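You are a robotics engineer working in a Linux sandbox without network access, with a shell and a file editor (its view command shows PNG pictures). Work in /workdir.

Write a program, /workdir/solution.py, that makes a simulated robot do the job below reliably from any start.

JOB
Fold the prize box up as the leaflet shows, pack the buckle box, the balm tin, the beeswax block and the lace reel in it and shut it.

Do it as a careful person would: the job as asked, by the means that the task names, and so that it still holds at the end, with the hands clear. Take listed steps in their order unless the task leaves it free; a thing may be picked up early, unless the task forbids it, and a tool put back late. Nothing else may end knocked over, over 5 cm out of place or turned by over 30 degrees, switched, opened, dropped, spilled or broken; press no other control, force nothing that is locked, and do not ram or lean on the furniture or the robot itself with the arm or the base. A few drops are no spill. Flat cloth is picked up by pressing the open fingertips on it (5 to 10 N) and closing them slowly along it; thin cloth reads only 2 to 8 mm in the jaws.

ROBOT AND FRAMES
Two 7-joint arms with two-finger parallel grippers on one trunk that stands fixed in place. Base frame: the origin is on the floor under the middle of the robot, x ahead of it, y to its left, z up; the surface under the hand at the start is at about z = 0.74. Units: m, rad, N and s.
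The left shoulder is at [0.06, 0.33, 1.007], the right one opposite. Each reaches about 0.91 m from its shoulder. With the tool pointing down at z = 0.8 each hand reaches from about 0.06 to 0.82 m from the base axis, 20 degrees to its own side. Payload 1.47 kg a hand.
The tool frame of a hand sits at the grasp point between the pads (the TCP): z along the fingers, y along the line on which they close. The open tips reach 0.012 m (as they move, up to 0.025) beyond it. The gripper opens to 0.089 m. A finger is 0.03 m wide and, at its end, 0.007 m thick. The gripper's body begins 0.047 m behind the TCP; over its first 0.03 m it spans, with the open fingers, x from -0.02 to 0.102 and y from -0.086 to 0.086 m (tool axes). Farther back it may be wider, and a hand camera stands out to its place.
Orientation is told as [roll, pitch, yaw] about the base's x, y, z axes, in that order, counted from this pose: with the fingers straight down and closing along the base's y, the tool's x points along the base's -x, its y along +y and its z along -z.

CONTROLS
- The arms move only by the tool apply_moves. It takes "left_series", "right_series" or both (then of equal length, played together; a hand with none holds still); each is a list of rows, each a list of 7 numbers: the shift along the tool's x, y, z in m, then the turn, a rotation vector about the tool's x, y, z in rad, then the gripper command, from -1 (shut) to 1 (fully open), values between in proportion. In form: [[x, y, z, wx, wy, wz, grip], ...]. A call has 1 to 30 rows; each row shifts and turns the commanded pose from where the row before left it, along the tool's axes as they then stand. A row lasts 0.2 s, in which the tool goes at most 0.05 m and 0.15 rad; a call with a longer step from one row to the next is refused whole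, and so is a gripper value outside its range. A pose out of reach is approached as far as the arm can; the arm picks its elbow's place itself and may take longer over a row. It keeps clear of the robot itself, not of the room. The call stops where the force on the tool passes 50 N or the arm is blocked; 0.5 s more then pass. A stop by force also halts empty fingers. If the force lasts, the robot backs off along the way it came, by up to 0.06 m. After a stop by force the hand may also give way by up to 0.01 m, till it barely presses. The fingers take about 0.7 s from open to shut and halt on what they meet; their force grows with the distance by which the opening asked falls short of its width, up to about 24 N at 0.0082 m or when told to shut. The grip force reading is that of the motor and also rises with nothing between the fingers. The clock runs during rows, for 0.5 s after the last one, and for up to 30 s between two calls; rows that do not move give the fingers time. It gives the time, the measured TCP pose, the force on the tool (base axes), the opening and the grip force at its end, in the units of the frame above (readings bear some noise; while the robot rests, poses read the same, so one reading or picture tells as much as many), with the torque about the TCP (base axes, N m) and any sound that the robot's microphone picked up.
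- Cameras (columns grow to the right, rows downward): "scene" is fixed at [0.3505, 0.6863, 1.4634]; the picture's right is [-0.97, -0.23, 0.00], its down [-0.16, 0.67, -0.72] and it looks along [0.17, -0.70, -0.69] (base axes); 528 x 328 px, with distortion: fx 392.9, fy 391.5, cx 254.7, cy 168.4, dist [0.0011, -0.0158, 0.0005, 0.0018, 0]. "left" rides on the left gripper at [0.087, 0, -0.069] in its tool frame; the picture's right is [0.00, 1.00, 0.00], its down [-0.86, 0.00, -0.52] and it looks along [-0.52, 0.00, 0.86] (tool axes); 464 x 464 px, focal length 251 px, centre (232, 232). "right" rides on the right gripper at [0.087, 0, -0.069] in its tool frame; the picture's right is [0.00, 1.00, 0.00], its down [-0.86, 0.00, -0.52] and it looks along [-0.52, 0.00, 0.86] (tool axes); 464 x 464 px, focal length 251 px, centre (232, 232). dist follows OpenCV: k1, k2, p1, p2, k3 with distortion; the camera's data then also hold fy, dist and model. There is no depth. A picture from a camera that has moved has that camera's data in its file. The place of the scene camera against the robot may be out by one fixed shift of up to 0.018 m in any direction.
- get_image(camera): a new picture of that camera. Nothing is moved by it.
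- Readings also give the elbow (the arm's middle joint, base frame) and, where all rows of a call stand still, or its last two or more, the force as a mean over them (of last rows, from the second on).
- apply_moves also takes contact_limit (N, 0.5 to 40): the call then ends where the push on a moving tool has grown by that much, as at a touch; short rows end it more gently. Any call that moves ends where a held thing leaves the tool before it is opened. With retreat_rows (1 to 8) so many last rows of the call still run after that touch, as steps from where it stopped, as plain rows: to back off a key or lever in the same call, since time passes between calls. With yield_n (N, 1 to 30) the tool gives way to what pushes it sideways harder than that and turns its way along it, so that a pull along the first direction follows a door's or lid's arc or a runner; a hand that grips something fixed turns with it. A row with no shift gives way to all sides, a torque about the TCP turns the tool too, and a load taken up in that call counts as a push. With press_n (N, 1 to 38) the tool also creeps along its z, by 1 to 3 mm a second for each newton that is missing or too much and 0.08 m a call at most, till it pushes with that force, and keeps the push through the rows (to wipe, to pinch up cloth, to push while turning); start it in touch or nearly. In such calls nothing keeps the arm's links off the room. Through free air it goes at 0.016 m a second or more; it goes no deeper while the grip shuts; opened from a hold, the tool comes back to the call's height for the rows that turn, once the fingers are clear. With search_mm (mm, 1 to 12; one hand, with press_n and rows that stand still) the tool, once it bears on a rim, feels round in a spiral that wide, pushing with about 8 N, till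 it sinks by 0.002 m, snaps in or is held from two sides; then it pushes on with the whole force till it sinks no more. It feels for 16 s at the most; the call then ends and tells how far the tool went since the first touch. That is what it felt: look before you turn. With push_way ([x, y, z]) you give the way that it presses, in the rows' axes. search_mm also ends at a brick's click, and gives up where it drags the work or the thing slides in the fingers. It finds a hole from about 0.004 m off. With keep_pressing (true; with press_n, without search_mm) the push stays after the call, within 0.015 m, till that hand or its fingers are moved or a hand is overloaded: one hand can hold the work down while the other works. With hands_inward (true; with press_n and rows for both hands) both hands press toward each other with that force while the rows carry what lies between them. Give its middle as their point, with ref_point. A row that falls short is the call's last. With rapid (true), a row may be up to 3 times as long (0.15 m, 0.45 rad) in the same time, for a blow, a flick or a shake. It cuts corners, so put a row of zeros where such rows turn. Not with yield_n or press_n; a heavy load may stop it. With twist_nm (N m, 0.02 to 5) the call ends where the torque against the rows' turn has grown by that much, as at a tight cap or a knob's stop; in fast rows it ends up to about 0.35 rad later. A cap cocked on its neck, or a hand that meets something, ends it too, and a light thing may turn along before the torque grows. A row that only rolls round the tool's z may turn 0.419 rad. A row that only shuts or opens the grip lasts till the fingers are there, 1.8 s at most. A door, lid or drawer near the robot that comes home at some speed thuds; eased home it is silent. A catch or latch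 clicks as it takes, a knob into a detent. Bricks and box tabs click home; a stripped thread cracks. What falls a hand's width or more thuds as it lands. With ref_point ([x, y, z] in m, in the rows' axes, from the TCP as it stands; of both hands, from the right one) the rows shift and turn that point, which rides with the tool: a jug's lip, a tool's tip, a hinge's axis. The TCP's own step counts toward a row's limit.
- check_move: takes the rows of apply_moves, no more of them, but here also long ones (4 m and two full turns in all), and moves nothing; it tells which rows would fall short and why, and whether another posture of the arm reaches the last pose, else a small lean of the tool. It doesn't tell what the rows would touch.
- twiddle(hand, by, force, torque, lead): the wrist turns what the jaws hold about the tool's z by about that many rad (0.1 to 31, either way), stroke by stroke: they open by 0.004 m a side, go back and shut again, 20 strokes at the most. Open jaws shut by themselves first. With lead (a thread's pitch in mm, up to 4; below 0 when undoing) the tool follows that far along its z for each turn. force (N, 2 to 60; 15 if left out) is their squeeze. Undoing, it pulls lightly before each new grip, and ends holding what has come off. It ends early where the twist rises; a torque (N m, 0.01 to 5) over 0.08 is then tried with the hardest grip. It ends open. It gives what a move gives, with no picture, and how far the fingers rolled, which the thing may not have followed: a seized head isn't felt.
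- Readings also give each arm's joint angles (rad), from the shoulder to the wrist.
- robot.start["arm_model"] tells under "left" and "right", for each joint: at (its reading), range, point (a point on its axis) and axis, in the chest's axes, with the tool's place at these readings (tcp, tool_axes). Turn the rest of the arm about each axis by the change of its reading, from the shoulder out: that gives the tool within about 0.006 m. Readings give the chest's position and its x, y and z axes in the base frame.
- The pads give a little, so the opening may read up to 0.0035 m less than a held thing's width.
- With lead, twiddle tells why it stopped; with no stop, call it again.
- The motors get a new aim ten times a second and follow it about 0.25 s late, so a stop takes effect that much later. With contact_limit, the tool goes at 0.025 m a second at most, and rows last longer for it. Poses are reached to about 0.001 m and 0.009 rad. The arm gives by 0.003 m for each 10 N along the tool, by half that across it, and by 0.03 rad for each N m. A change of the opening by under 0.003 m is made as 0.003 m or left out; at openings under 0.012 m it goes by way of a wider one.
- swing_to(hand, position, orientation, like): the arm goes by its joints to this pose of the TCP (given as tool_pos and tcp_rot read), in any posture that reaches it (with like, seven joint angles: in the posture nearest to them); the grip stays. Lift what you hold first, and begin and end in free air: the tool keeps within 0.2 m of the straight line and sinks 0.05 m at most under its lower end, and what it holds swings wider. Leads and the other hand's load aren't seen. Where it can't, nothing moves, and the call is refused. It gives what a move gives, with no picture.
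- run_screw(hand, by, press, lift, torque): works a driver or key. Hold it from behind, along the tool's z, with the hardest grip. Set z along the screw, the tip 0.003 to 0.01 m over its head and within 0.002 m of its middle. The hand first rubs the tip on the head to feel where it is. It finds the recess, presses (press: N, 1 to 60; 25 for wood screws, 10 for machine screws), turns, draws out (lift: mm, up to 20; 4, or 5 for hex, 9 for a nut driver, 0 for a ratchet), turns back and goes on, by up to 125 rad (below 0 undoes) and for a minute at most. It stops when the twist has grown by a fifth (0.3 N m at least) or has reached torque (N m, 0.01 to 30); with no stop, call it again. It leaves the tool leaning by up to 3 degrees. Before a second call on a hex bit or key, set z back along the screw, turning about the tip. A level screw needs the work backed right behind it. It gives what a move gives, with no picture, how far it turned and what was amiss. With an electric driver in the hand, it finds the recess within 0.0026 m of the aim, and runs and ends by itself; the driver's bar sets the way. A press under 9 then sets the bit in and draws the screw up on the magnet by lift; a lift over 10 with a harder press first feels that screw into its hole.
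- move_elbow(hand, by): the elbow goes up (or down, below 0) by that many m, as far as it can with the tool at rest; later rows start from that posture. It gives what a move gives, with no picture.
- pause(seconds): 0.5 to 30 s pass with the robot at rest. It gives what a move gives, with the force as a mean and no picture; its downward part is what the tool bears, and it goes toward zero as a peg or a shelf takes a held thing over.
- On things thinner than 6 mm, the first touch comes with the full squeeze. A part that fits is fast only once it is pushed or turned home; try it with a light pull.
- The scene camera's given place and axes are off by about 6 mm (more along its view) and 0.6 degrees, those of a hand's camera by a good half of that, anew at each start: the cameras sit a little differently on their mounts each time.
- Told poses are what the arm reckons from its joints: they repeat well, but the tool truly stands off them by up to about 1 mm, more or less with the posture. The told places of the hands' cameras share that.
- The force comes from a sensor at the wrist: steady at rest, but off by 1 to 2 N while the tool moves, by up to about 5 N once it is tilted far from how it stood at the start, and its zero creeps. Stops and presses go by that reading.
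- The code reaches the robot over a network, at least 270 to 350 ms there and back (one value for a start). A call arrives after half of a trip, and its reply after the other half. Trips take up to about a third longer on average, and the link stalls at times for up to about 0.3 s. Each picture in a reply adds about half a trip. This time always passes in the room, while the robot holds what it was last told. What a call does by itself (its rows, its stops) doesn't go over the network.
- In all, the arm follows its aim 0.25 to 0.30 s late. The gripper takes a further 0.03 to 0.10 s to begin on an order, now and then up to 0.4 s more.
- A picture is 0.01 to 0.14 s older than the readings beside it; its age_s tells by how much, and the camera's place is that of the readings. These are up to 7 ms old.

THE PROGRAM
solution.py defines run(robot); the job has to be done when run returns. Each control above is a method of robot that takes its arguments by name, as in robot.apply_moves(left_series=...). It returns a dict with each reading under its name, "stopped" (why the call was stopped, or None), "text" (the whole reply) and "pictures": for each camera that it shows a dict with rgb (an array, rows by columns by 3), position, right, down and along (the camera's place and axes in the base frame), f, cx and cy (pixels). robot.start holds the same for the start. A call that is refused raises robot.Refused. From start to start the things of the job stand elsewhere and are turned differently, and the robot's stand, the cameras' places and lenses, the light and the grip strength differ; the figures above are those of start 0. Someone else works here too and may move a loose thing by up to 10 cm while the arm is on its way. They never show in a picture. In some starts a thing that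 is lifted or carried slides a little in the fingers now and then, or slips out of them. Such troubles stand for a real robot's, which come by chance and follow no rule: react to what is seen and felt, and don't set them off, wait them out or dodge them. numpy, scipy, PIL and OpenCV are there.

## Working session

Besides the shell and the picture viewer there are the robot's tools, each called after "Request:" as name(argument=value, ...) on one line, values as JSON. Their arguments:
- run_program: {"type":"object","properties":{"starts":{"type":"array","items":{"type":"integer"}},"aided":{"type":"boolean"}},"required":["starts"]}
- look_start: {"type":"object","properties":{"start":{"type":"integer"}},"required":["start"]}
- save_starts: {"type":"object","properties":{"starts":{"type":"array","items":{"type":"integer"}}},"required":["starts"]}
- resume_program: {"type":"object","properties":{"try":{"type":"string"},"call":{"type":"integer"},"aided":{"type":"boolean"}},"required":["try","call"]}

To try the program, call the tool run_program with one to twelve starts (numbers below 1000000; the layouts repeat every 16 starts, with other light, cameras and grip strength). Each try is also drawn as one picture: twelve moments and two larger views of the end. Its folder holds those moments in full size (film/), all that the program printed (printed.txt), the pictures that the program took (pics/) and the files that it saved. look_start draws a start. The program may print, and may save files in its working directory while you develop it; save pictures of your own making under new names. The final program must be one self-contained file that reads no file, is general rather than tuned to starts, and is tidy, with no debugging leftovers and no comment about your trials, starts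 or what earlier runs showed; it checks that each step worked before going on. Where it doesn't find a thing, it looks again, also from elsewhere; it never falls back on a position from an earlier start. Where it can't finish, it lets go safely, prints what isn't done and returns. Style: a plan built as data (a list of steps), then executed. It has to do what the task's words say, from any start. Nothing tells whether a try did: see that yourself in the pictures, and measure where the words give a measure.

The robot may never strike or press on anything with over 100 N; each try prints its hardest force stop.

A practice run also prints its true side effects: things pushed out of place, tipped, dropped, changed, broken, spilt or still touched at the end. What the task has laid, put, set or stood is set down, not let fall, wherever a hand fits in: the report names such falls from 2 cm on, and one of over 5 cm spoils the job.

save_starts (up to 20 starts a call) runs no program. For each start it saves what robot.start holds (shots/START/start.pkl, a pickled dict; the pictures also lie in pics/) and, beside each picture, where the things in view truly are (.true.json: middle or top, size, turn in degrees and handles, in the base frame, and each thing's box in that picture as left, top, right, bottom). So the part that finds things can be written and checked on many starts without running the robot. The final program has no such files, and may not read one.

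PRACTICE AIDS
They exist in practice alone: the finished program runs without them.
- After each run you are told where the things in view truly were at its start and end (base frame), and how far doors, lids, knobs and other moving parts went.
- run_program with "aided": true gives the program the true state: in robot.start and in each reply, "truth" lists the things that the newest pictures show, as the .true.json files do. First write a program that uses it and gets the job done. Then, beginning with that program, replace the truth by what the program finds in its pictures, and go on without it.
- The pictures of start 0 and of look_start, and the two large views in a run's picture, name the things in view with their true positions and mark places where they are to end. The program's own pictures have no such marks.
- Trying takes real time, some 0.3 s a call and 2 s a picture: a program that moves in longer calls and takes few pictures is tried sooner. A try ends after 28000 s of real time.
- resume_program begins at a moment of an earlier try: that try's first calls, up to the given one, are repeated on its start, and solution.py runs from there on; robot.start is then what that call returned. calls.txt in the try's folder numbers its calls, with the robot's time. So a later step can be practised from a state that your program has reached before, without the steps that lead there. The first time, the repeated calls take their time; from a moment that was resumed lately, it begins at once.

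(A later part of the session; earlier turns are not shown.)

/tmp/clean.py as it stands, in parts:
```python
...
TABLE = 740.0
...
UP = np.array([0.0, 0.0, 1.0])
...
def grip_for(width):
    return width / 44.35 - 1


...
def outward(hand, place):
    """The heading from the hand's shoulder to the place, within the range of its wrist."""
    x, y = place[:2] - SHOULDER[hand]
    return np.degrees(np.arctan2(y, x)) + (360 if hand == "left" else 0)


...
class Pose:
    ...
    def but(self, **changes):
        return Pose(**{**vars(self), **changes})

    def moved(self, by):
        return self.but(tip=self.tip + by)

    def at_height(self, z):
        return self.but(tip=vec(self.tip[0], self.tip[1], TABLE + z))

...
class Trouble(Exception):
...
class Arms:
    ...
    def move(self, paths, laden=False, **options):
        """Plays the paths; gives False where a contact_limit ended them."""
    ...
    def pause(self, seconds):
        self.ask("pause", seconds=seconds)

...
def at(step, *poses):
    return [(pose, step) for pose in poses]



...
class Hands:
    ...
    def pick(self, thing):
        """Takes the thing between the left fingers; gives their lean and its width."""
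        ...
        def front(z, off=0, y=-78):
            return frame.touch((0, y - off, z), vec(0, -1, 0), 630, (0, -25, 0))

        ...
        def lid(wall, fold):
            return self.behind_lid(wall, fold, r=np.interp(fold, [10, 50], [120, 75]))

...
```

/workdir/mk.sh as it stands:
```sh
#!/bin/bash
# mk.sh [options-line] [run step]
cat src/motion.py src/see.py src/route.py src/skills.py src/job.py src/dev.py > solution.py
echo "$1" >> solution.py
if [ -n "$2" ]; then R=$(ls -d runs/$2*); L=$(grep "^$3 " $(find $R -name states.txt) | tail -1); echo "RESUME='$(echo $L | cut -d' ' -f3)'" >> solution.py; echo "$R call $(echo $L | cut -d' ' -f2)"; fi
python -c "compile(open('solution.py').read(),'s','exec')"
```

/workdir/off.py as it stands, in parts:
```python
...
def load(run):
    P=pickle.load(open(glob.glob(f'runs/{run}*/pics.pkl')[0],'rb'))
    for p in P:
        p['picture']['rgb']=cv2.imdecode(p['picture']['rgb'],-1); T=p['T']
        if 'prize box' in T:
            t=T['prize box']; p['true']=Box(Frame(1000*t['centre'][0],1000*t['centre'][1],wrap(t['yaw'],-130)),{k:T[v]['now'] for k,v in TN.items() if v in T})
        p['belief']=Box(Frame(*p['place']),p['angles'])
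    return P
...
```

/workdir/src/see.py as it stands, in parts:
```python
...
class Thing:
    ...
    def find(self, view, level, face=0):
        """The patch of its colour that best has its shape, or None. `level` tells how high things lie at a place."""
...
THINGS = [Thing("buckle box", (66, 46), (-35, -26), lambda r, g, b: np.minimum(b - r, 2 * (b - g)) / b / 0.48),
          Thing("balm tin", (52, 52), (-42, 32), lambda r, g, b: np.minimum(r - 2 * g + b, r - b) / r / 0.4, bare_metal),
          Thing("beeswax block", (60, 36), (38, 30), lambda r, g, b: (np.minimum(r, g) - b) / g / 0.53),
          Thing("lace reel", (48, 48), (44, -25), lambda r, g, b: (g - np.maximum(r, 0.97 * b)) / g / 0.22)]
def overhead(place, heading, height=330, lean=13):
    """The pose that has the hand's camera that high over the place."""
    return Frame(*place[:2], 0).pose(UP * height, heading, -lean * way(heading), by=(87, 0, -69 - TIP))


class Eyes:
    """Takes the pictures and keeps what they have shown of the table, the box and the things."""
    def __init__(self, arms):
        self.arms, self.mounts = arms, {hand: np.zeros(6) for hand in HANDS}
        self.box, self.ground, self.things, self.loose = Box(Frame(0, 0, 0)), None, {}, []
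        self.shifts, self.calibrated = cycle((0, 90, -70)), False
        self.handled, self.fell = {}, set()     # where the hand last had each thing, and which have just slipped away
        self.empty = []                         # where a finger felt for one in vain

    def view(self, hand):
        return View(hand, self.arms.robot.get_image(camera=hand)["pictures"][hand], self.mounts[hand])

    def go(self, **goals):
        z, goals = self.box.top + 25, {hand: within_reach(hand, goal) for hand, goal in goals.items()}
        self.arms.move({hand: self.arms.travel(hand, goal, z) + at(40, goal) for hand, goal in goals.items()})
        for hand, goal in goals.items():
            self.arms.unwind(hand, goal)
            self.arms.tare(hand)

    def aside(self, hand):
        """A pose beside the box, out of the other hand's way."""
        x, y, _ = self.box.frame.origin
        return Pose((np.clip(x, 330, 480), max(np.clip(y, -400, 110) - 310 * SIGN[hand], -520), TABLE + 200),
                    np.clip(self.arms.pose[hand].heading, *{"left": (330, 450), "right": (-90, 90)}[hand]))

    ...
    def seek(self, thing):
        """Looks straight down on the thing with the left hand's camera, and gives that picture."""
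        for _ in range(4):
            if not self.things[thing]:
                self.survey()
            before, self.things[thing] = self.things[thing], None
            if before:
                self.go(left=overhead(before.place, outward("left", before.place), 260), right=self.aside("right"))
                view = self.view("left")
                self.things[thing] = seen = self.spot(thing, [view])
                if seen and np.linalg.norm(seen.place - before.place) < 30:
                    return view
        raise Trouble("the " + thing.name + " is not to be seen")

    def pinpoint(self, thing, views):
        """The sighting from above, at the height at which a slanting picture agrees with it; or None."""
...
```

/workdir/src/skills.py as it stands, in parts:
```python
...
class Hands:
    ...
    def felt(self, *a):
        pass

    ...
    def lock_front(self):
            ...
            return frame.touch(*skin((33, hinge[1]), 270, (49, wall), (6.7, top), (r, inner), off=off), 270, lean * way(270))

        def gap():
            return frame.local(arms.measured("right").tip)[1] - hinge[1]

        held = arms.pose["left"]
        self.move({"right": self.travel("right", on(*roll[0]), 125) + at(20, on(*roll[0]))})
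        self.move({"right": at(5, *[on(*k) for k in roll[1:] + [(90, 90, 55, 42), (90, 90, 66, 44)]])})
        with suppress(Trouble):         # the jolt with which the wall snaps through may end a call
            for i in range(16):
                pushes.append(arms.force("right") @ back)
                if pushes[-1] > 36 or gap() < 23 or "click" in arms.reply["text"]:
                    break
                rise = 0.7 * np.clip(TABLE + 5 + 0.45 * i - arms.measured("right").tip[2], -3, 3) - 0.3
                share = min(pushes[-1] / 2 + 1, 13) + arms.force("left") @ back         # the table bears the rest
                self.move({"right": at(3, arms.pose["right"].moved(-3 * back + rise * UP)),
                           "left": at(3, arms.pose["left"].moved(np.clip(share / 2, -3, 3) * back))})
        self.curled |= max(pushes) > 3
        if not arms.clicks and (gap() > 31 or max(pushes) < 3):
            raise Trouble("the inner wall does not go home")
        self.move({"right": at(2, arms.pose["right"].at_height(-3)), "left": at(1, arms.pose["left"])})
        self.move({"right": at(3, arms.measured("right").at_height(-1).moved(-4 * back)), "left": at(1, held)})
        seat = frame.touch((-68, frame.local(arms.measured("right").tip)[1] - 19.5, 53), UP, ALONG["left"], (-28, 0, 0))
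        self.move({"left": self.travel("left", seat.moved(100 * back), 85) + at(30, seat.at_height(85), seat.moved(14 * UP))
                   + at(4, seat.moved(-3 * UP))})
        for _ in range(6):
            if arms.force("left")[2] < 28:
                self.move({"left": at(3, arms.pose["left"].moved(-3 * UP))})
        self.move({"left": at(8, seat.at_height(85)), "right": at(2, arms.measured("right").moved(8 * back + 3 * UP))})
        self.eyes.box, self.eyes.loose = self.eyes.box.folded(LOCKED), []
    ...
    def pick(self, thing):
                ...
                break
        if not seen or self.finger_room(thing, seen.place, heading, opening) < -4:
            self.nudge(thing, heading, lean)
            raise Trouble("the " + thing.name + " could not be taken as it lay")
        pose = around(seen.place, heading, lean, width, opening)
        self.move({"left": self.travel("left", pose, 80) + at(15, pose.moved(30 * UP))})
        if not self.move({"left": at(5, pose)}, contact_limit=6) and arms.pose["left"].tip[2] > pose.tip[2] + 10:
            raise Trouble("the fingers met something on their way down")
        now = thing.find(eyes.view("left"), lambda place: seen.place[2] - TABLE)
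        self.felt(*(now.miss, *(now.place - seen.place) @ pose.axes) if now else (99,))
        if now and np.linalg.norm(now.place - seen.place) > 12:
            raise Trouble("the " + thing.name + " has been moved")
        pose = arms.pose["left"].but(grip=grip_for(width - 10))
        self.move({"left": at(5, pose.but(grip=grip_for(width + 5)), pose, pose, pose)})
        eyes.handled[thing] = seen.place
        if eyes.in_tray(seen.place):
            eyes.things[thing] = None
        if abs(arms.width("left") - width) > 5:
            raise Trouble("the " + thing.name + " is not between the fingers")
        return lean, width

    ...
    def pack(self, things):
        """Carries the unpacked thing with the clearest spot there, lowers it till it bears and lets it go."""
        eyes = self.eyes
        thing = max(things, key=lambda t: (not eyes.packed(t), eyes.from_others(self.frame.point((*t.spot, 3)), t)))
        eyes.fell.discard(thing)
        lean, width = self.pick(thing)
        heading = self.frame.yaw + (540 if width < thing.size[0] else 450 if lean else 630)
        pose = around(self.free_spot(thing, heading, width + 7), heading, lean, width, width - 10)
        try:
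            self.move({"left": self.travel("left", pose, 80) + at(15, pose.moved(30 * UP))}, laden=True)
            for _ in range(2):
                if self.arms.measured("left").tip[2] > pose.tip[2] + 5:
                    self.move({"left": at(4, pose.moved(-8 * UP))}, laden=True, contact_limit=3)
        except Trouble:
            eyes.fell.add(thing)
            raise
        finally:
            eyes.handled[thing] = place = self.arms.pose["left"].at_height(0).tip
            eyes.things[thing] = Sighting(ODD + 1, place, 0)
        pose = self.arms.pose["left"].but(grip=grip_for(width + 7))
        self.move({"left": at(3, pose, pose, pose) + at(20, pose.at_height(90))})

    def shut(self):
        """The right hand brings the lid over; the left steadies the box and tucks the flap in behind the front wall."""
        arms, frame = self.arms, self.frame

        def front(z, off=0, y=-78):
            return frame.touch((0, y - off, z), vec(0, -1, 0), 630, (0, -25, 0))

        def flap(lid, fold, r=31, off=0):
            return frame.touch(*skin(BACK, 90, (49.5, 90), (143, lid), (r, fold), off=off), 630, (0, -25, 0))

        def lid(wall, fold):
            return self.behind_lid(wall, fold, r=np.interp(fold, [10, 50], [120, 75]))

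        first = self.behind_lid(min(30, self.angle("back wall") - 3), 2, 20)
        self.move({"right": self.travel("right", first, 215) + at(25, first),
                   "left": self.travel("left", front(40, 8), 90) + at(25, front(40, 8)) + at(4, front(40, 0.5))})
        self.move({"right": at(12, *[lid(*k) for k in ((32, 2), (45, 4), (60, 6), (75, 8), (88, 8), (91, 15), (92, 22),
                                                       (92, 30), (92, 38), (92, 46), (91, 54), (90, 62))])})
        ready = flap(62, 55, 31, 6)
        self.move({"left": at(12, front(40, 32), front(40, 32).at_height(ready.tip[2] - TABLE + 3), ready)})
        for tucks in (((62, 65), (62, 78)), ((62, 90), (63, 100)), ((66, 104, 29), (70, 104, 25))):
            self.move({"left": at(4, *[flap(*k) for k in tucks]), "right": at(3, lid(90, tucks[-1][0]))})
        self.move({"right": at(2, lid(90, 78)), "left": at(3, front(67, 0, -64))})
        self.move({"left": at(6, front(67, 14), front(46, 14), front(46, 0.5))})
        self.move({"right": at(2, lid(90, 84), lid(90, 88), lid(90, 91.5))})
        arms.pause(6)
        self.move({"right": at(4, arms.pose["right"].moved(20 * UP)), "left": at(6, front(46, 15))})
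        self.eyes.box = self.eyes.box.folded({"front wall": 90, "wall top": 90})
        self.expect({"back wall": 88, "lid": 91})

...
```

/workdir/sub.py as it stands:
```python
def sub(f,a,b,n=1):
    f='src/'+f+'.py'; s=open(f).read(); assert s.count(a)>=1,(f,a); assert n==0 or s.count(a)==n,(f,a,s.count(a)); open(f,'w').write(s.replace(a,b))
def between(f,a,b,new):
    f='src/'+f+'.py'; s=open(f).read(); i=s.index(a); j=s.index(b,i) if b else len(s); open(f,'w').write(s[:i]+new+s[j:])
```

View /workdir/v/m.png

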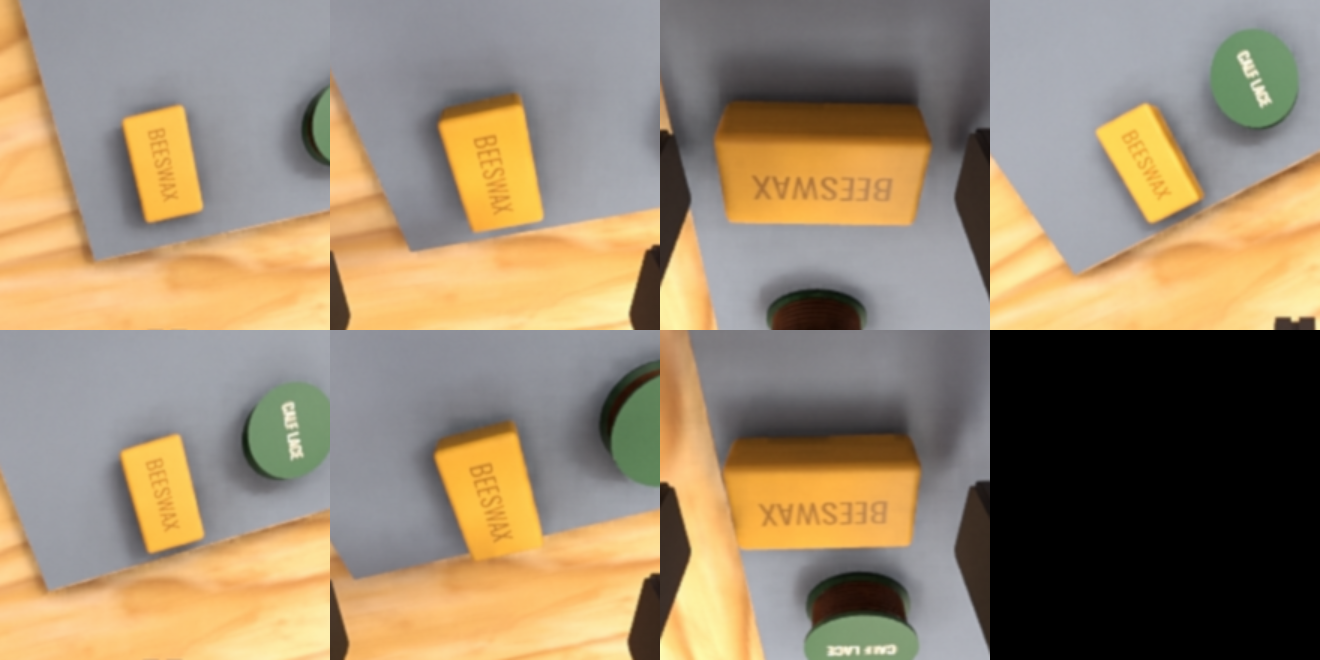

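```bash
cd /workdir && awk '/^\[11\]/{p=1} /^\[12\]/{p=0} p' runs/072_start113/moves.txt | cut -c1-190 | head -44; echo; awk '/^\[13\]/{p=1} /^\[14\]/{p=0} p' runs/072_start121/moves.txt | cut -c1-190 | head -34
```

```text
[11] pack the buckle box (call 292) q1,-12,18,129,4,62,17 q29,-11,-15,123,-3,68,16
    true buckle box [-146. -381.   22.] tilt 0 yaw 108
293 go t=747.2 L(-75,-389,150) e1 R(-2,310,200) e1 box(-1,-0) 1/0 
295 pick t=749.5 L(-145,-382,80) e0 w88 box(-1,-0) 1/0 
    felt 0.5 12.0 378.0 0.0 66.0 88.0
297 pick t=752.5 L(-146,-382,40) e0 w88 box(-1,-0) 1/0 
298 pick t=754.6 L(-145,-382,11) e0 w88 box(-1,-0) 1/0 
    felt 0.4 0.8 0.3 0.0
300 pick t=757.2 L(-146,-381,11) e1 w65 lF(1,0,1) box(-1,-0) 1/0 
301 pack t=760.3 L(-43,-54,80) e56 w56 box(-1,-0) 1/0 stopped in row 11 (left hand): the held thing left the tool; the commanded pose is now the measured one
302 let_go t=762.1 L(-43,-54,90) e0 w56 R(-3,309,200) e0 box(-1,-0) 1/0 
303 withdraw t=776.9 L(3,-310,200) e0 w56 box(-1,-0) 1/0 
304 withdraw t=778.1 R(-3,309,200) e1 box(-1,-0) 1/0 
305 withdraw t=779.4 L(3,-310,201) e1 w56 box(-1,-0) 1/0 
306 go t=782.0 L(3,-310,200) e0 R(64,60,219) e0 box(-1,-0) 1/0 
  look 307 t=782 [ 443. -123. -181.] s=0.98/997 err(1.1,0.3,-0.5)
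    true buckle box [ -70. -135.   10.] tilt 0 yaw 158
308 go t=787.5 L(-17,-171,150) e1 R(-3,310,200) e0 box(-1,-0) 1/0 
310 pick t=789.8 L(-69,-135,80) e1 w88 box(-1,-0) 1/0 
    felt 0.1 0.0 427.0 0.0 66.0 88.0
312 pick t=795.2 L(-69,-135,29) e1 w88 box(-1,-0) 1/0 
313 pick t=797.3 L(-69,-135,-0) e1 w88 lF(1,-0,2) box(-1,-0) 1/0 
    felt 99.0
315 pick t=799.9 L(-69,-135,-2) e1 w57 box(-1,-0) 1/0 
316 let_go t=803.4 L(-68,-135,91) e1 w57 R(-3,310,200) e0 box(-1,-0) 1/0 
317 withdraw t=815.2 L(3,-310,200) e1 w57 box(-1,-0) 1/0 
318 withdraw t=816.4 R(-3,310,200) e0 box(-1,-0) 1/0 
319 withdraw t=817.7 L(3,-309,200) e1 w57 box(-1,-0) 1/0 
320 go t=820.2 L(3,-310,200) e0 R(64,60,218) e1 box(-1,-0) 1/0 
  look 321 t=820 [ 443. -123. -180.] s=0.99/956 err(1.0,0.1,-0.5)
    true buckle box [-149.  -88.   10.] tilt 0 yaw 159
322 go t=825.3 L(-66,-119,150) e1 R(-3,310,200) e1 box(-1,-0) 0/0 
324 go t=827.4 L(-96,-125,150) e1 R(-3,310,200) e1 box(-1,-0) 0/0 
326 pick t=829.8 L(-149,-89,80) e0 w88 box(-1,-0) 0/0 
    felt 0.3 0.0 428.0 0.0 66.0 88.0
328 pick t=835.1 L(-149,-89,29) e0 w88 box(-1,-0) 0/0 
329 pick t=837.1 L(-148,-89,-1) e0 w88 box(-1,-0) 0/0 
    felt 0.5 0.0 -0.3 0.0
331 pick t=839.7 L(-149,-89,-1) e1 w65 lF(1,-0,2) box(-1,-0) 0/0 
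332 pack t=842.5 L(-35,-26,32) e0 w65 box(-1,-0) 0/0 
333 pack t=845.4 L(-35,-26,3) e9 w65 box(-1,-0) 0/0 stopped in row 10 (left hand): touch
334 pack t=848.0 L(-34,-26,90) e1 w73 box(-1,-0) 0/0 
335 go t=850.9 L(2,-310,200) e1 R(64,59,219) e1 box(-1,-0) 0/0 
336 unwind t=853.2 L(3,-310,200) e0 box(-1,-0) 0/0 

[13] pack the beeswax block (call 335) q16,-5,2,123,0,62,-12 q13,-25,11,141,-1,51,24
    true beeswax block [-278. -425.   21.] tilt 0 yaw -54
336 go t=894.4 L(-208,-421,151) e2 R(14,311,200) e1 box(-0,-1) -0/0 
338 pick t=897.6 L(-279,-424,79) e1 w89 box(-0,-1) -0/0 
    felt 1.1 12.0 396.0 6.0 60.0 84.0
340 pick t=901.9 L(-279,-424,42) e2 w85 box(-0,-1) -0/0 
341 pick t=904.3 L(-280,-424,22) e8 w85 box(-0,-1) -0/0 stopped in row 6 (left hand): touch
    felt 99.0
343 pick t=907.1 L(-281,-424,26) e5 w51 lF(-2,1,5) box(-0,-1) -0/0 
344 let_go t=910.5 L(-276,-420,88) e2 w67 R(14,310,200) e0 box(-0,-1) -0/0 
345 withdraw t=927.4 L(14,-310,199) e1 w67 box(-0,-1) -0/0 
346 withdraw t=928.6 R(14,310,200) e0 box(-0,-1) -0/0 
347 withdraw t=929.9 L(14,-310,201) e1 w67 box(-0,-1) -0/0 
348 go t=933.2 L(14,-310,201) e1 R(63,61,220) e1 box(-0,-1) -0/0 
  look 349 t=933 [ 494. -118. -180.] s=0.98/1067 err(0.4,1.0,0.0) RBE=96/85 LBE=95/84
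    true beeswax block [-293. -371.   21.] tilt 0 yaw -54
350 go t=936.9 L(-216,-427,149) e1 R(13,311,200) e1 box(-0,-1) -0/0 
352 go t=939.4 L(-230,-378,149) e1 R(13,310,200) e1 box(-0,-1) -0/0 
354 pick t=941.8 L(-294,-370,80) e1 w89 box(-0,-1) -0/0 
    felt 0.7 12.0 396.0 12.0 60.0 84.0
356 pick t=945.9 L(-294,-371,45) e0 w85 box(-0,-1) -0/0 
357 pick t=948.2 L(-294,-371,15) e0 w85 box(-0,-1) -0/0 
    felt 0.6 1.7 -0.6 0.4
359 pick t=950.8 L(-294,-371,16) e1 w60 box(-0,-1) -0/0 
360 pack t=956.3 L(38,31,36) e1 w60 box(-0,-1) -0/0 
361 pack t=959.2 L(38,31,7) e9 w60 box(-0,-1) -0/0 stopped in row 10 (left hand): touch
362 pack t=961.8 L(38,30,90) e1 w67 box(-0,-1) -0/0 
363 go t=965.4 L(13,-310,200) e1 R(64,60,219) e1 box(-0,-1) -0/0 
  look 364 t=965 [ 494. -118. -180.] s=0.97/1021 err(0.3,1.3,0.0) RBE=96/85 LBE=95/84
```

```bash
cd /workdir && for s in 100 112 114 121; do echo == $s; awk '/^\[4\]/{p=1} /^\[5\]/{p=0} p' runs/072_start$s/moves.txt | grep -B7 -A3 "passed its limit" | cut -c1-170; done; echo; awk '/^\[15\]/{p=1} p' runs/072_start118/moves.txt | cut -c1-190 | head -34
```

```text
== 100
145 lock_front t=378.0 L(33,41,9) e21 lF(-4,-8,32) R(33,-35,9) e19 rF(3,18,14) box(0,3) -0/0 
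146 lock_front t=379.3 L(33,41,9) e21 lF(-4,-9,32) R(33,-35,9) e22 rF(2,20,16) box(0,3) -0/0 WT=96 
147 lock_front t=380.5 L(33,41,9) e21 lF(-5,-12,34) R(33,-36,9) e25 rF(2,24,15) box(0,3) -0/0 IW=64 
148 lock_front t=381.7 L(33,41,9) e21 lF(-5,-12,34) R(33,-36,9) e27 rF(3,27,16) box(0,3) -0/0 WT=95 
149 lock_front t=383.0 L(33,41,9) e21 lF(-6,-14,35) R(33,-40,9) e28 rF(3,27,18) box(0,3) -0/0 WT=85 IW=79 
150 lock_front t=384.2 L(34,41,9) e21 lF(-6,-14,35) R(33,-42,9) e28 rF(3,28,18) box(0,3) -0/0 WT=79 IW=89 
151 lock_front t=385.4 L(34,41,9) e21 lF(-6,-14,35) R(33,-45,9) e28 rF(4,27,18) box(0,3) -0/0 WT=74 IW=98 
152 lock_front t=387.1 L(34,42,10) e22 R(32,-56,4) e18 box(1,-4) -1/0 WT=80 heard: click, click | stopped in row 2 (left hand): the force on the tool passed its limit at 
153 lock_front t=388.8 L(35,42,10) e1 R(32,-54,3) e6 rF(3,-4,11) box(1,-4) -1/0 
154 lock_front t=394.7 L(35,41,10) e23 lF(0,1,28) R(32,-55,3) e5 rF(1,2,4) box(1,-4) -1/0 
155 lock_front t=399.7 L(-54,-74,60) e3 lF(-1,-1,6) rF(1,-1,6) box(0,-5) -1/0 
== 112
139 lock_front t=376.8 L(33,41,9) e18 lF(-4,-5,27) R(32,-36,8) e15 rF(4,15,12) box(2,2) -1/0 FW=89 IW=62 
140 lock_front t=378.1 L(33,41,9) e18 lF(-5,-9,29) R(32,-37,8) e17 rF(4,18,13) box(2,2) -1/0 WT=96 
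141 lock_front t=379.4 L(33,41,9) e18 lF(-6,-10,29) R(32,-37,8) e20 rF(6,23,13) box(2,2) -1/0 IW=64 
142 lock_front t=380.6 L(33,40,9) e18 lF(-6,-12,30) R(32,-38,8) e22 rF(6,26,14) box(2,2) -1/0 WT=93 IW=68 
143 lock_front t=381.9 L(33,40,9) e18 lF(-7,-13,31) R(32,-42,8) e21 rF(6,25,15) box(2,1) -1/0 WT=83 IW=82 
144 lock_front t=383.2 L(33,40,9) e18 lF(-6,-13,30) R(32,-46,8) e20 rF(6,24,14) box(2,1) -1/0 WT=74 IW=97 
145 lock_front t=384.5 L(33,40,9) e18 lF(-6,-14,31) R(31,-49,8) e20 rF(5,23,14) box(2,1) -1/0 WT=71 IW=104 
146 lock_front t=385.9 L(33,43,9) e18 lF(-2,1,2) R(32,-56,6) e15 box(2,-5) -1/0 WT=79 IW=100 stopped in row 2 (left hand): the force on the tool passed its limit at 50 N 
147 lock_front t=387.8 L(34,41,9) e2 R(31,-55,3) e6 rF(3,-5,15) box(2,-5) -1/0 
148 lock_front t=392.7 L(34,41,8) e19 lF(3,4,21) R(31,-55,3) e5 rF(2,2,7) box(2,-5) -1/0 heard: click, click
149 lock_front t=397.5 L(-54,-76,59) e3 lF(-1,-0,5) rF(1,1,7) box(2,-6) -1/0 
== 114
141 lock_front t=375.8 L(33,41,9) e18 lF(-2,-4,24) R(32,-35,8) e11 rF(4,12,10) box(1,3) 0/0 FW=89 IW=62 
142 lock_front t=377.1 L(33,41,9) e18 lF(-3,-8,26) R(32,-35,8) e14 rF(7,16,14) box(1,3) 0/0 
143 lock_front t=378.4 L(34,41,9) e18 lF(-3,-8,27) R(32,-35,8) e16 rF(7,20,12) box(1,3) 0/0 WT=96 
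144 lock_front t=379.7 L(33,40,9) e18 lF(-5,-11,29) R(32,-36,8) e19 rF(7,25,12) box(1,3) 0/0 WT=94 IW=66 
145 lock_front t=380.9 L(34,41,9) e18 lF(-6,-14,29) R(32,-40,8) e18 rF(8,23,13) box(1,3) 0/0 WT=85 IW=79 
146 lock_front t=382.3 L(34,40,9) e18 lF(-5,-12,28) R(32,-43,8) e18 rF(7,24,14) box(1,3) 0/0 WT=78 IW=90 
147 lock_front t=383.6 L(34,40,9) e18 lF(-5,-13,29) R(32,-46,8) e18 rF(7,24,13) box(1,3) -1/0 WT=73 IW=99 
148 lock_front t=385.4 L(33,41,10) e19 R(31,-52,6) e14 box(2,-1) -1/0 WT=80 stopped in row 2 (left hand): the force on the tool passed its limit at 50 N (the readings are
149 lock_front t=387.3 L(34,40,10) e1 R(31,-51,2) e5 rF(4,-4,15) box(2,-1) -1/0 heard: click, click
150 lock_front t=392.4 L(34,40,9) e19 lF(-0,1,22) R(30,-53,2) e4 rF(1,3,6) box(2,-1) -1/0 
151 lock_front t=397.3 L(-55,-72,60) e3 lF(-2,-1,6) rF(1,2,7) box(2,-2) -1/0 
== 121
158 lock_front t=429.6 L(34,42,9) e22 lF(-4,-8,29) R(33,-35,9) e18 rF(3,19,12) box(3,3) 0/0 
159 lock_front t=430.9 L(34,42,9) e22 lF(-5,-11,31) R(33,-35,9) e21 rF(3,22,13) box(3,3) 0/0 WT=96 IW=64 
160 lock_front t=432.3 L(34,42,9) e22 lF(-5,-11,31) R(33,-36,9) e23 rF(3,25,13) box(3,3) 0/0 WT=94 IW=67 
161 lock_front t=433.6 L(34,42,9) e22 lF(-5,-12,31) R(33,-39,9) e24 rF(4,24,15) box(3,3) 0/0 WT=86 IW=79 
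162 lock_front t=435.0 L(34,42,9) e22 lF(-6,-14,32) R(33,-42,9) e24 rF(4,25,15) box(3,3) 0/0 WT=79 IW=89 
163 lock_front t=436.2 L(34,42,9) e22 lF(-6,-14,32) R(33,-45,9) e24 rF(4,25,15) box(3,3) 0/0 WT=74 IW=97 
164 lock_front t=437.5 L(35,41,9) e22 lF(-5,-12,31) R(33,-50,8) e21 rF(4,22,13) box(3,3) 0/0 WT=70 IW=109 
165 lock_front t=438.4 L(34,42,10) e23 lF(-1,1,2) R(33,-54,5) e16 box(4,-3) -1/0 WT=80 IW=99 heard: click, click | stopped in row 1 (left hand): the force on the tool pas
166 let_go t=441.7 L(9,68,81) e1 R(34,-53,90) e1 box(4,-3) -1/0 
167 withdraw t=458.1 L(-310,-19,199) e1 box(4,-3) -1/0 
168 withdraw t=472.1 R(310,-16,200) e1 box(4,-3) -1/0 

[15] shut the lid (call 389) q61,-16,-27,132,-8,62,112 q17,-53,8,158,-1,64,33
390 shut t=994.9 L(1,-92,34) e1 lF(-1,1,-0) R(-0,259,76) e1 box(-2,2) 0/0 
391 shut t=1001.8 R(-0,25,119) e2 box(-2,0) 0/0 BW=90 LID=39 
392 shut t=1003.5 R(0,17,87) e1 rF(-0,1,1) box(-2,0) 0/0 LID=60 
393 shut t=1006.9 L(1,-89,107) e1 box(-2,0) 0/0 RBE=90 LBE=90 
394 shut t=1009.0 L(-0,-84,89) e0 R(0,17,87) e1 box(-2,0) 0/0 FL=80 
395 shut t=1011.4 L(1,-75,80) e1 lF(-1,-0,1) R(-0,16,85) e0 box(-2,0) 0/0 BW=89 LID=63 FL=98 
396 shut t=1013.0 L(1,-76,68) e1 R(-1,12,78) e2 rF(-1,1,3) box(-2,0) 0/0 LID=68 FL=103 
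397 shut t=1015.3 L(0,-78,59) e1 R(-0,3,70) e2 rF(-0,2,4) box(-2,0) 0/0 BW=90 LID=76 FL=102 
398 shut t=1018.5 L(0,-92,39) e0 lF(-1,1,-1) rF(-0,0,2) box(-2,0) 0/0 FL=97 
399 shut t=1021.6 lF(-1,1,-1) R(0,-5,53) e1 rF(0,-0,2) box(-2,0) 0/0 LID=90 FL=91 
400 shut t=1028.4 lF(-1,1,-1) box(-2,0) 0/0 
401 shut t=1030.3 L(0,-106,39) e1 lF(-0,1,-1) R(0,-5,72) e1 box(-2,0) 0/0 BW=87 
402 go t=1032.7 L(87,-297,200) e0 R(63,67,219) e0 box(-2,0) 0/0 
404 go t=1035.9 L(87,-298,200) e0 R(-23,119,237) e1 box(-2,0) 0/0 
  look 405 t=1036 [ 400. -187. -196.] s=0.85/2284 err(1.0,-1.7,-0.5) BW=87/87 LID=90/90 FL=74/89
406 go t=1043.2 R(-70,166,148) e1 box(-1,2) 0/0 
407 unwind t=1044.3 R(-69,167,148) e0 box(-1,2) 0/0 
  look 408 t=1044 [ 400. -188. -197.] s=0.00/0 err(0.5,-1.3,-0.8) LID=84/90 FL=74/89
409 shut t=1052.0 L(1,-92,33) e1 R(-0,258,99) e1 box(-1,2) 0/0 
410 shut t=1053.2 L(1,-92,33) e1 lF(-1,1,-0) R(0,259,76) e1 box(-1,2) 0/0 
411 shut t=1060.0 lF(-1,1,-0) R(-1,25,118) e1 box(-1,2) 0/0 
412 shut t=1062.4 lF(-1,1,-0) R(-2,17,86) e2 box(-1,2) 0/0 
413 shut t=1065.9 L(0,-89,107) e0 lF(-2,1,-0) box(-1,2) 0/0 
414 shut t=1068.7 L(1,-84,90) e2 R(-0,18,86) e1 box(-1,2) 0/0 
415 shut t=1070.3 L(0,-75,81) e1 R(-0,17,85) e0 box(-1,2) 0/0 
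416 shut t=1072.0 L(-0,-76,69) e1 R(-0,11,78) e1 box(-1,2) 0/0 
417 shut t=1074.3 L(0,-78,61) e1 R(-0,3,69) e1 box(-1,2) 0/0 
418 shut t=1077.5 L(0,-92,40) e0 lF(-1,1,0) box(-1,2) 0/0 
419 shut t=1080.6 lF(-1,1,0) R(-0,-5,53) e1 box(-1,2) 0/0 LID=92 FL=87 
420 shut t=1087.4 lF(-1,1,-0) rF(0,-0,1) box(-1,2) 0/0 
421 shut t=1089.3 L(0,-106,40) e0 lF(-2,1,0) R(-0,-4,73) e1 box(-1,2) 0/0 
422 go t=1091.8 L(88,-298,200) e1 R(63,68,220) e1 box(-1,2) 0/0 
424 go t=1095.0 L(88,-297,200) e0 R(-24,119,237) e1 box(-1,2) 0/0 
```

```bash
cd /workdir && cp old/src_072pre/see.py src/see.py && cat > ed.py <<'EOF'
from sub import *
sub('skills','''        eyes.fell.discard(thing)
        lean, width = self.pick(thing)
''','''        lean, width = self.pick(thing)
''')
sub('skills','''        pose = self.arms.pose["left"].but(grip=grip_for(width + 7))''','''        eyes.fell.discard(thing)
        pose = self.arms.pose["left"].but(grip=grip_for(width + 7))''')
sub('skills','''        self.move({"right": at(2, arms.pose["right"].at_height(-3)), "left": at(1, arms.pose["left"])})
''','''        with suppress(Trouble):
            self.move({"right": at(2, arms.pose["right"].at_height(-3)), "left": at(1, arms.pose["left"])})
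''')
sub('skills','''        self.move({"right": at(2, lid(90, 84), lid(90, 88), lid(90, 91.5))})
        arms.pause(6)
        self.move({"right": at(4, arms.pose["right"].moved(20 * UP)), "left": at(6, front(46, 15))})
''','''        for _ in range(2):      # once let go, the back wall springs back a little and lifts the lid
            self.move({"right": at(2, lid(90, 84), lid(90, 88), lid(90, 91.5))})
            arms.pause(6)
            self.move({"right": at(4, arms.pose["right"].moved(20 * UP))})
        self.move({"left": at(6, front(46, 15))})
''')
sub('skills','''        now = thing.find(eyes.view("left"), lambda place: seen.place[2] - TABLE)
        self.felt(*(now.miss, *(now.place - seen.place) @ pose.axes) if now else (99,))
        if now and np.linalg.norm(now.place - seen.place) > 12:
            raise Trouble("the " + thing.name + " has been moved")
''','''        close = eyes.view("left")
        now = thing.find(close, lambda place: seen.place[2] - TABLE)
        self.felt(*(now.miss, *(now.place - seen.place) @ pose.axes) if now else (99,))
        if now and np.linalg.norm(now.place - seen.place) > 12:
            now = eyes.pinpoint(thing, (above, close))      # its height may have been misjudged
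            if not now or abs(now.place[2] - seen.place[2]) > 20:
                raise Trouble("the " + thing.name + " has been moved")
            self.move({"left": at(4, pose.moved(UP * (now.place - seen.place)))}, contact_limit=6)
''')
sub('see','''        self.shifts, self.calibrated = cycle((0, 90, -70)), False
''','''        self.shifts, self.sides = cycle((0, 90, -70)), {thing: cycle((0, 35, -35)) for thing in THINGS}
        self.calibrated = False
''')
sub('see','''        """Looks straight down on the thing with the left hand's camera, and gives that picture."""
''','''        """Looks straight down on the thing with the left camera, each time turned another way; gives that picture."""
        side = next(self.sides[thing])
''')
sub('see','''                self.go(left=overhead(before.place, outward("left", before.place), 260), right=self.aside("right"))
''','''                heading = outward("left", before.place) + side
                self.go(left=overhead(before.place, heading, 260), right=self.aside("right"))
''')
EOF
python ed.py && cat > t54.py <<'EOF'
exec(open('off.py').read())
import os
class G:
    def room(self,p): return np.full(np.shape(p)[:-1],-10.)
# pinpoint from the close picture against the truth, over all picks
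rows=[]
for d in sorted(glob.glob('runs/07[0-2]_*')):
    A=load(os.path.basename(d)); 
    for j,p in enumerate(A[:-2]):
        if p['by'][1]=='seek' and A[j+1]['by'][1]=='pick' and A[j+2]['by'][1]=='pick':
            vs=[view(q) for q in A[j:j+3]]; cam=vs[0].camera.position
            th=min(THINGS,key=lambda t:np.linalg.norm(1000*np.array(p['T'][t.name]['centre'][:2])-cam[:2]) if t.name in p['T'] else 1e9)
            t=A[j+2]['T'][th.name]; c=1000*np.array(t['centre'])
            e=Eyes(None); e.ground=G(); e.box=p['belief']; e.handled={th:c}
            a,b=e.pinpoint(th,vs[:2]),e.pinpoint(th,vs[::2])
            f=lambda s:np.nan if s is None else s.place[2]+10-c[2]
            rows.append((f(a),f(b)))
            if not abs(f(a))<7 or not abs(f(b))<7: print(d[5:],p['n'],th.name,t['tilt'],c,rows[-1])
print(len(rows))
EOF
python t54.py
```

```text
070_start73 397 buckle box 180 [533. -88. 753.] (nan, nan)
070_start73 440 beeswax block 180 [516.  10. 749.] (np.float64(1.0), nan)
070_start73 455 beeswax block 0 [516.   3. 749.] (np.float64(1.0), nan)
070_start84 325 buckle box 0 [543.  81. 750.] (np.float64(12.0), np.float64(0.0))
070_start84 369 balm tin 0 [622. 132. 750.] (np.float64(12.0), nan)
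070_start85 311 buckle box 180 [ 410. -107.  753.] (np.float64(0.0), nan)
070_start85 327 buckle box 180 [ 411. -108.  753.] (np.float64(0.0), nan)
070_start86 339 buckle box 180 [ 436. -187.  753.] (np.float64(9.0), np.float64(9.0))
070_start86 354 balm tin 0 [474. 114. 762.] (np.float64(12.0), np.float64(6.0))
070_start86 371 balm tin 0 [470. 106. 762.] (np.float64(12.0), np.float64(6.0))
070_start86 388 balm tin 31 [459.  18. 774.] (np.float64(6.0), np.float64(12.0))
070_start86 402 balm tin 29 [460.  17. 773.] (np.float64(7.0), np.float64(7.0))
070_start86 417 balm tin 25 [464.  14. 772.] (np.float64(8.0), np.float64(8.0))
070_start86 431 balm tin 23 [467.  12. 771.] (np.float64(9.0), np.float64(9.0))
070_start86 487 beeswax block 0 [426.  27. 761.] (np.float64(13.0), np.float64(1.0))
070_start86 500 beeswax block 0 [426.  27. 761.] (np.float64(13.0), np.float64(1.0))
070_start86 514 beeswax block 0 [426.  27. 761.] (np.float64(13.0), np.float64(1.0))
070_start86 540 beeswax block 0 [426.  27. 761.] (np.float64(13.0), np.float64(1.0))
070_start86 554 beeswax block 0 [426.  27. 761.] (np.float64(13.0), np.float64(1.0))
070_start87 340 balm tin 0 [551. -23. 750.] (np.float64(12.0), np.float64(6.0))
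070_start87 359 balm tin 37 [ 513. -112.  787.] (np.float64(5.0), nan)
070_start87 382 balm tin 41 [ 507. -115.  788.] (np.float64(-2.0), nan)
070_start89 374 buckle box 0 [526. -56. 753.] (np.float64(9.0), nan)
070_start89 414 balm tin 180 [606. -18. 750.] (np.float64(6.0), nan)
070_start90 360 balm tin 18 [427. -24. 757.] (np.float64(5.0), nan)
070_start91 357 balm tin 180 [446. -38. 750.] (np.float64(12.0), np.float64(0.0))
070_start92 302 buckle box 0 [571.  85. 762.] (np.float64(-12.0), np.float64(-12.0))
070_start95 321 buckle box 180 [413. -38. 753.] (np.float64(0.0), nan)
071_start103 299 buckle box 18 [629.  37. 757.] (np.float64(5.0), np.float64(-7.0))
071_start104 342 buckle box 0 [656. 173. 762.] (np.float64(-12.0), np.float64(-12.0))
071_start104 397 balm tin 180 [540. -87. 753.] (np.float64(9.0), nan)
071_start104 427 beeswax block 0 [677. 313. 761.] (np.float64(1.0), nan)
071_start104 459 beeswax block 180 [523.  74. 749.] (np.float64(1.0), nan)
071_start104 474 beeswax block 180 [523.  73. 749.] (np.float64(1.0), nan)
071_start104 503 lace reel 0 [603. 230. 762.] (np.float64(-12.0), np.float64(-6.0))
071_start106 314 buckle box 0 [475. 127. 762.] (np.float64(0.0), nan)
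071_start106 406 balm tin 36 [ 436. -138.  786.] (np.float64(6.0), nan)
071_start106 436 beeswax block 90 [401. -66. 758.] (np.float64(4.0), np.float64(16.0))
071_start106 452 beeswax block 90 [399. -73. 758.] (np.float64(4.0), nan)
071_start106 482 lace reel 164 [398. -26. 756.] (np.float64(6.0), nan)
071_start107 297 buckle box 180 [ 431. -116.  753.] (np.float64(0.0), nan)
071_start107 313 buckle box 180 [ 432. -116.  753.] (np.float64(0.0), nan)
071_start107 390 beeswax block 20 [ 347. -108.  762.] (np.float64(-9.0), np.float64(-6.0))
071_start107 405 beeswax block 20 [ 351. -110.  763.] (np.float64(-10.0), np.float64(-10.0))
071_start108 368 balm tin 180 [542. -86. 750.] (np.float64(6.0), nan)
071_start110 412 balm tin 180 [536. -76. 773.] (np.float64(1.0), np.float64(7.0))
071_start110 441 beeswax block 0 [539. -73. 772.] (np.float64(2.0), nan)
071_start110 454 beeswax block 0 [539. -73. 772.] (np.float64(2.0), nan)
071_start86 326 buckle box 180 [501. -91. 750.] (np.float64(0.0), nan)
071_start86 373 balm tin 29 [473.  33. 773.] (np.float64(1.0), np.float64(7.0))
071_start86 387 balm tin 54 [477.  31. 779.] (np.float64(1.0), nan)
071_start86 402 balm tin 29 [484.  28. 773.] (np.float64(1.0), nan)
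072_start113 309 buckle box 0 [592. -36. 750.] (np.float64(0.0), nan)
072_start115 355 beeswax block 0 [548. 193. 761.] (np.float64(13.0), np.float64(1.0))
072_start115 369 beeswax block 0 [548. 193. 761.] (np.float64(13.0), np.float64(1.0))
072_start115 383 beeswax block 0 [548. 193. 761.] (np.float64(13.0), np.float64(1.0))
072_start115 396 beeswax block 0 [548. 193. 761.] (np.float64(13.0), np.float64(1.0))
072_start115 410 beeswax block 0 [548. 193. 761.] (np.float64(13.0), np.float64(1.0))
072_start115 424 beeswax block 0 [548. 193. 761.] (np.float64(13.0), np.float64(1.0))
072_start115 437 beeswax block 0 [548. 193. 761.] (np.float64(13.0), np.float64(1.0))
072_start121 337 beeswax block 0 [793. 242. 761.] (np.float64(1.0), nan)
271
```

```bash
cd /workdir && cp -r src old/src_073 && bash mk.sh "DROPS=1"
```

```text
(no output)
```

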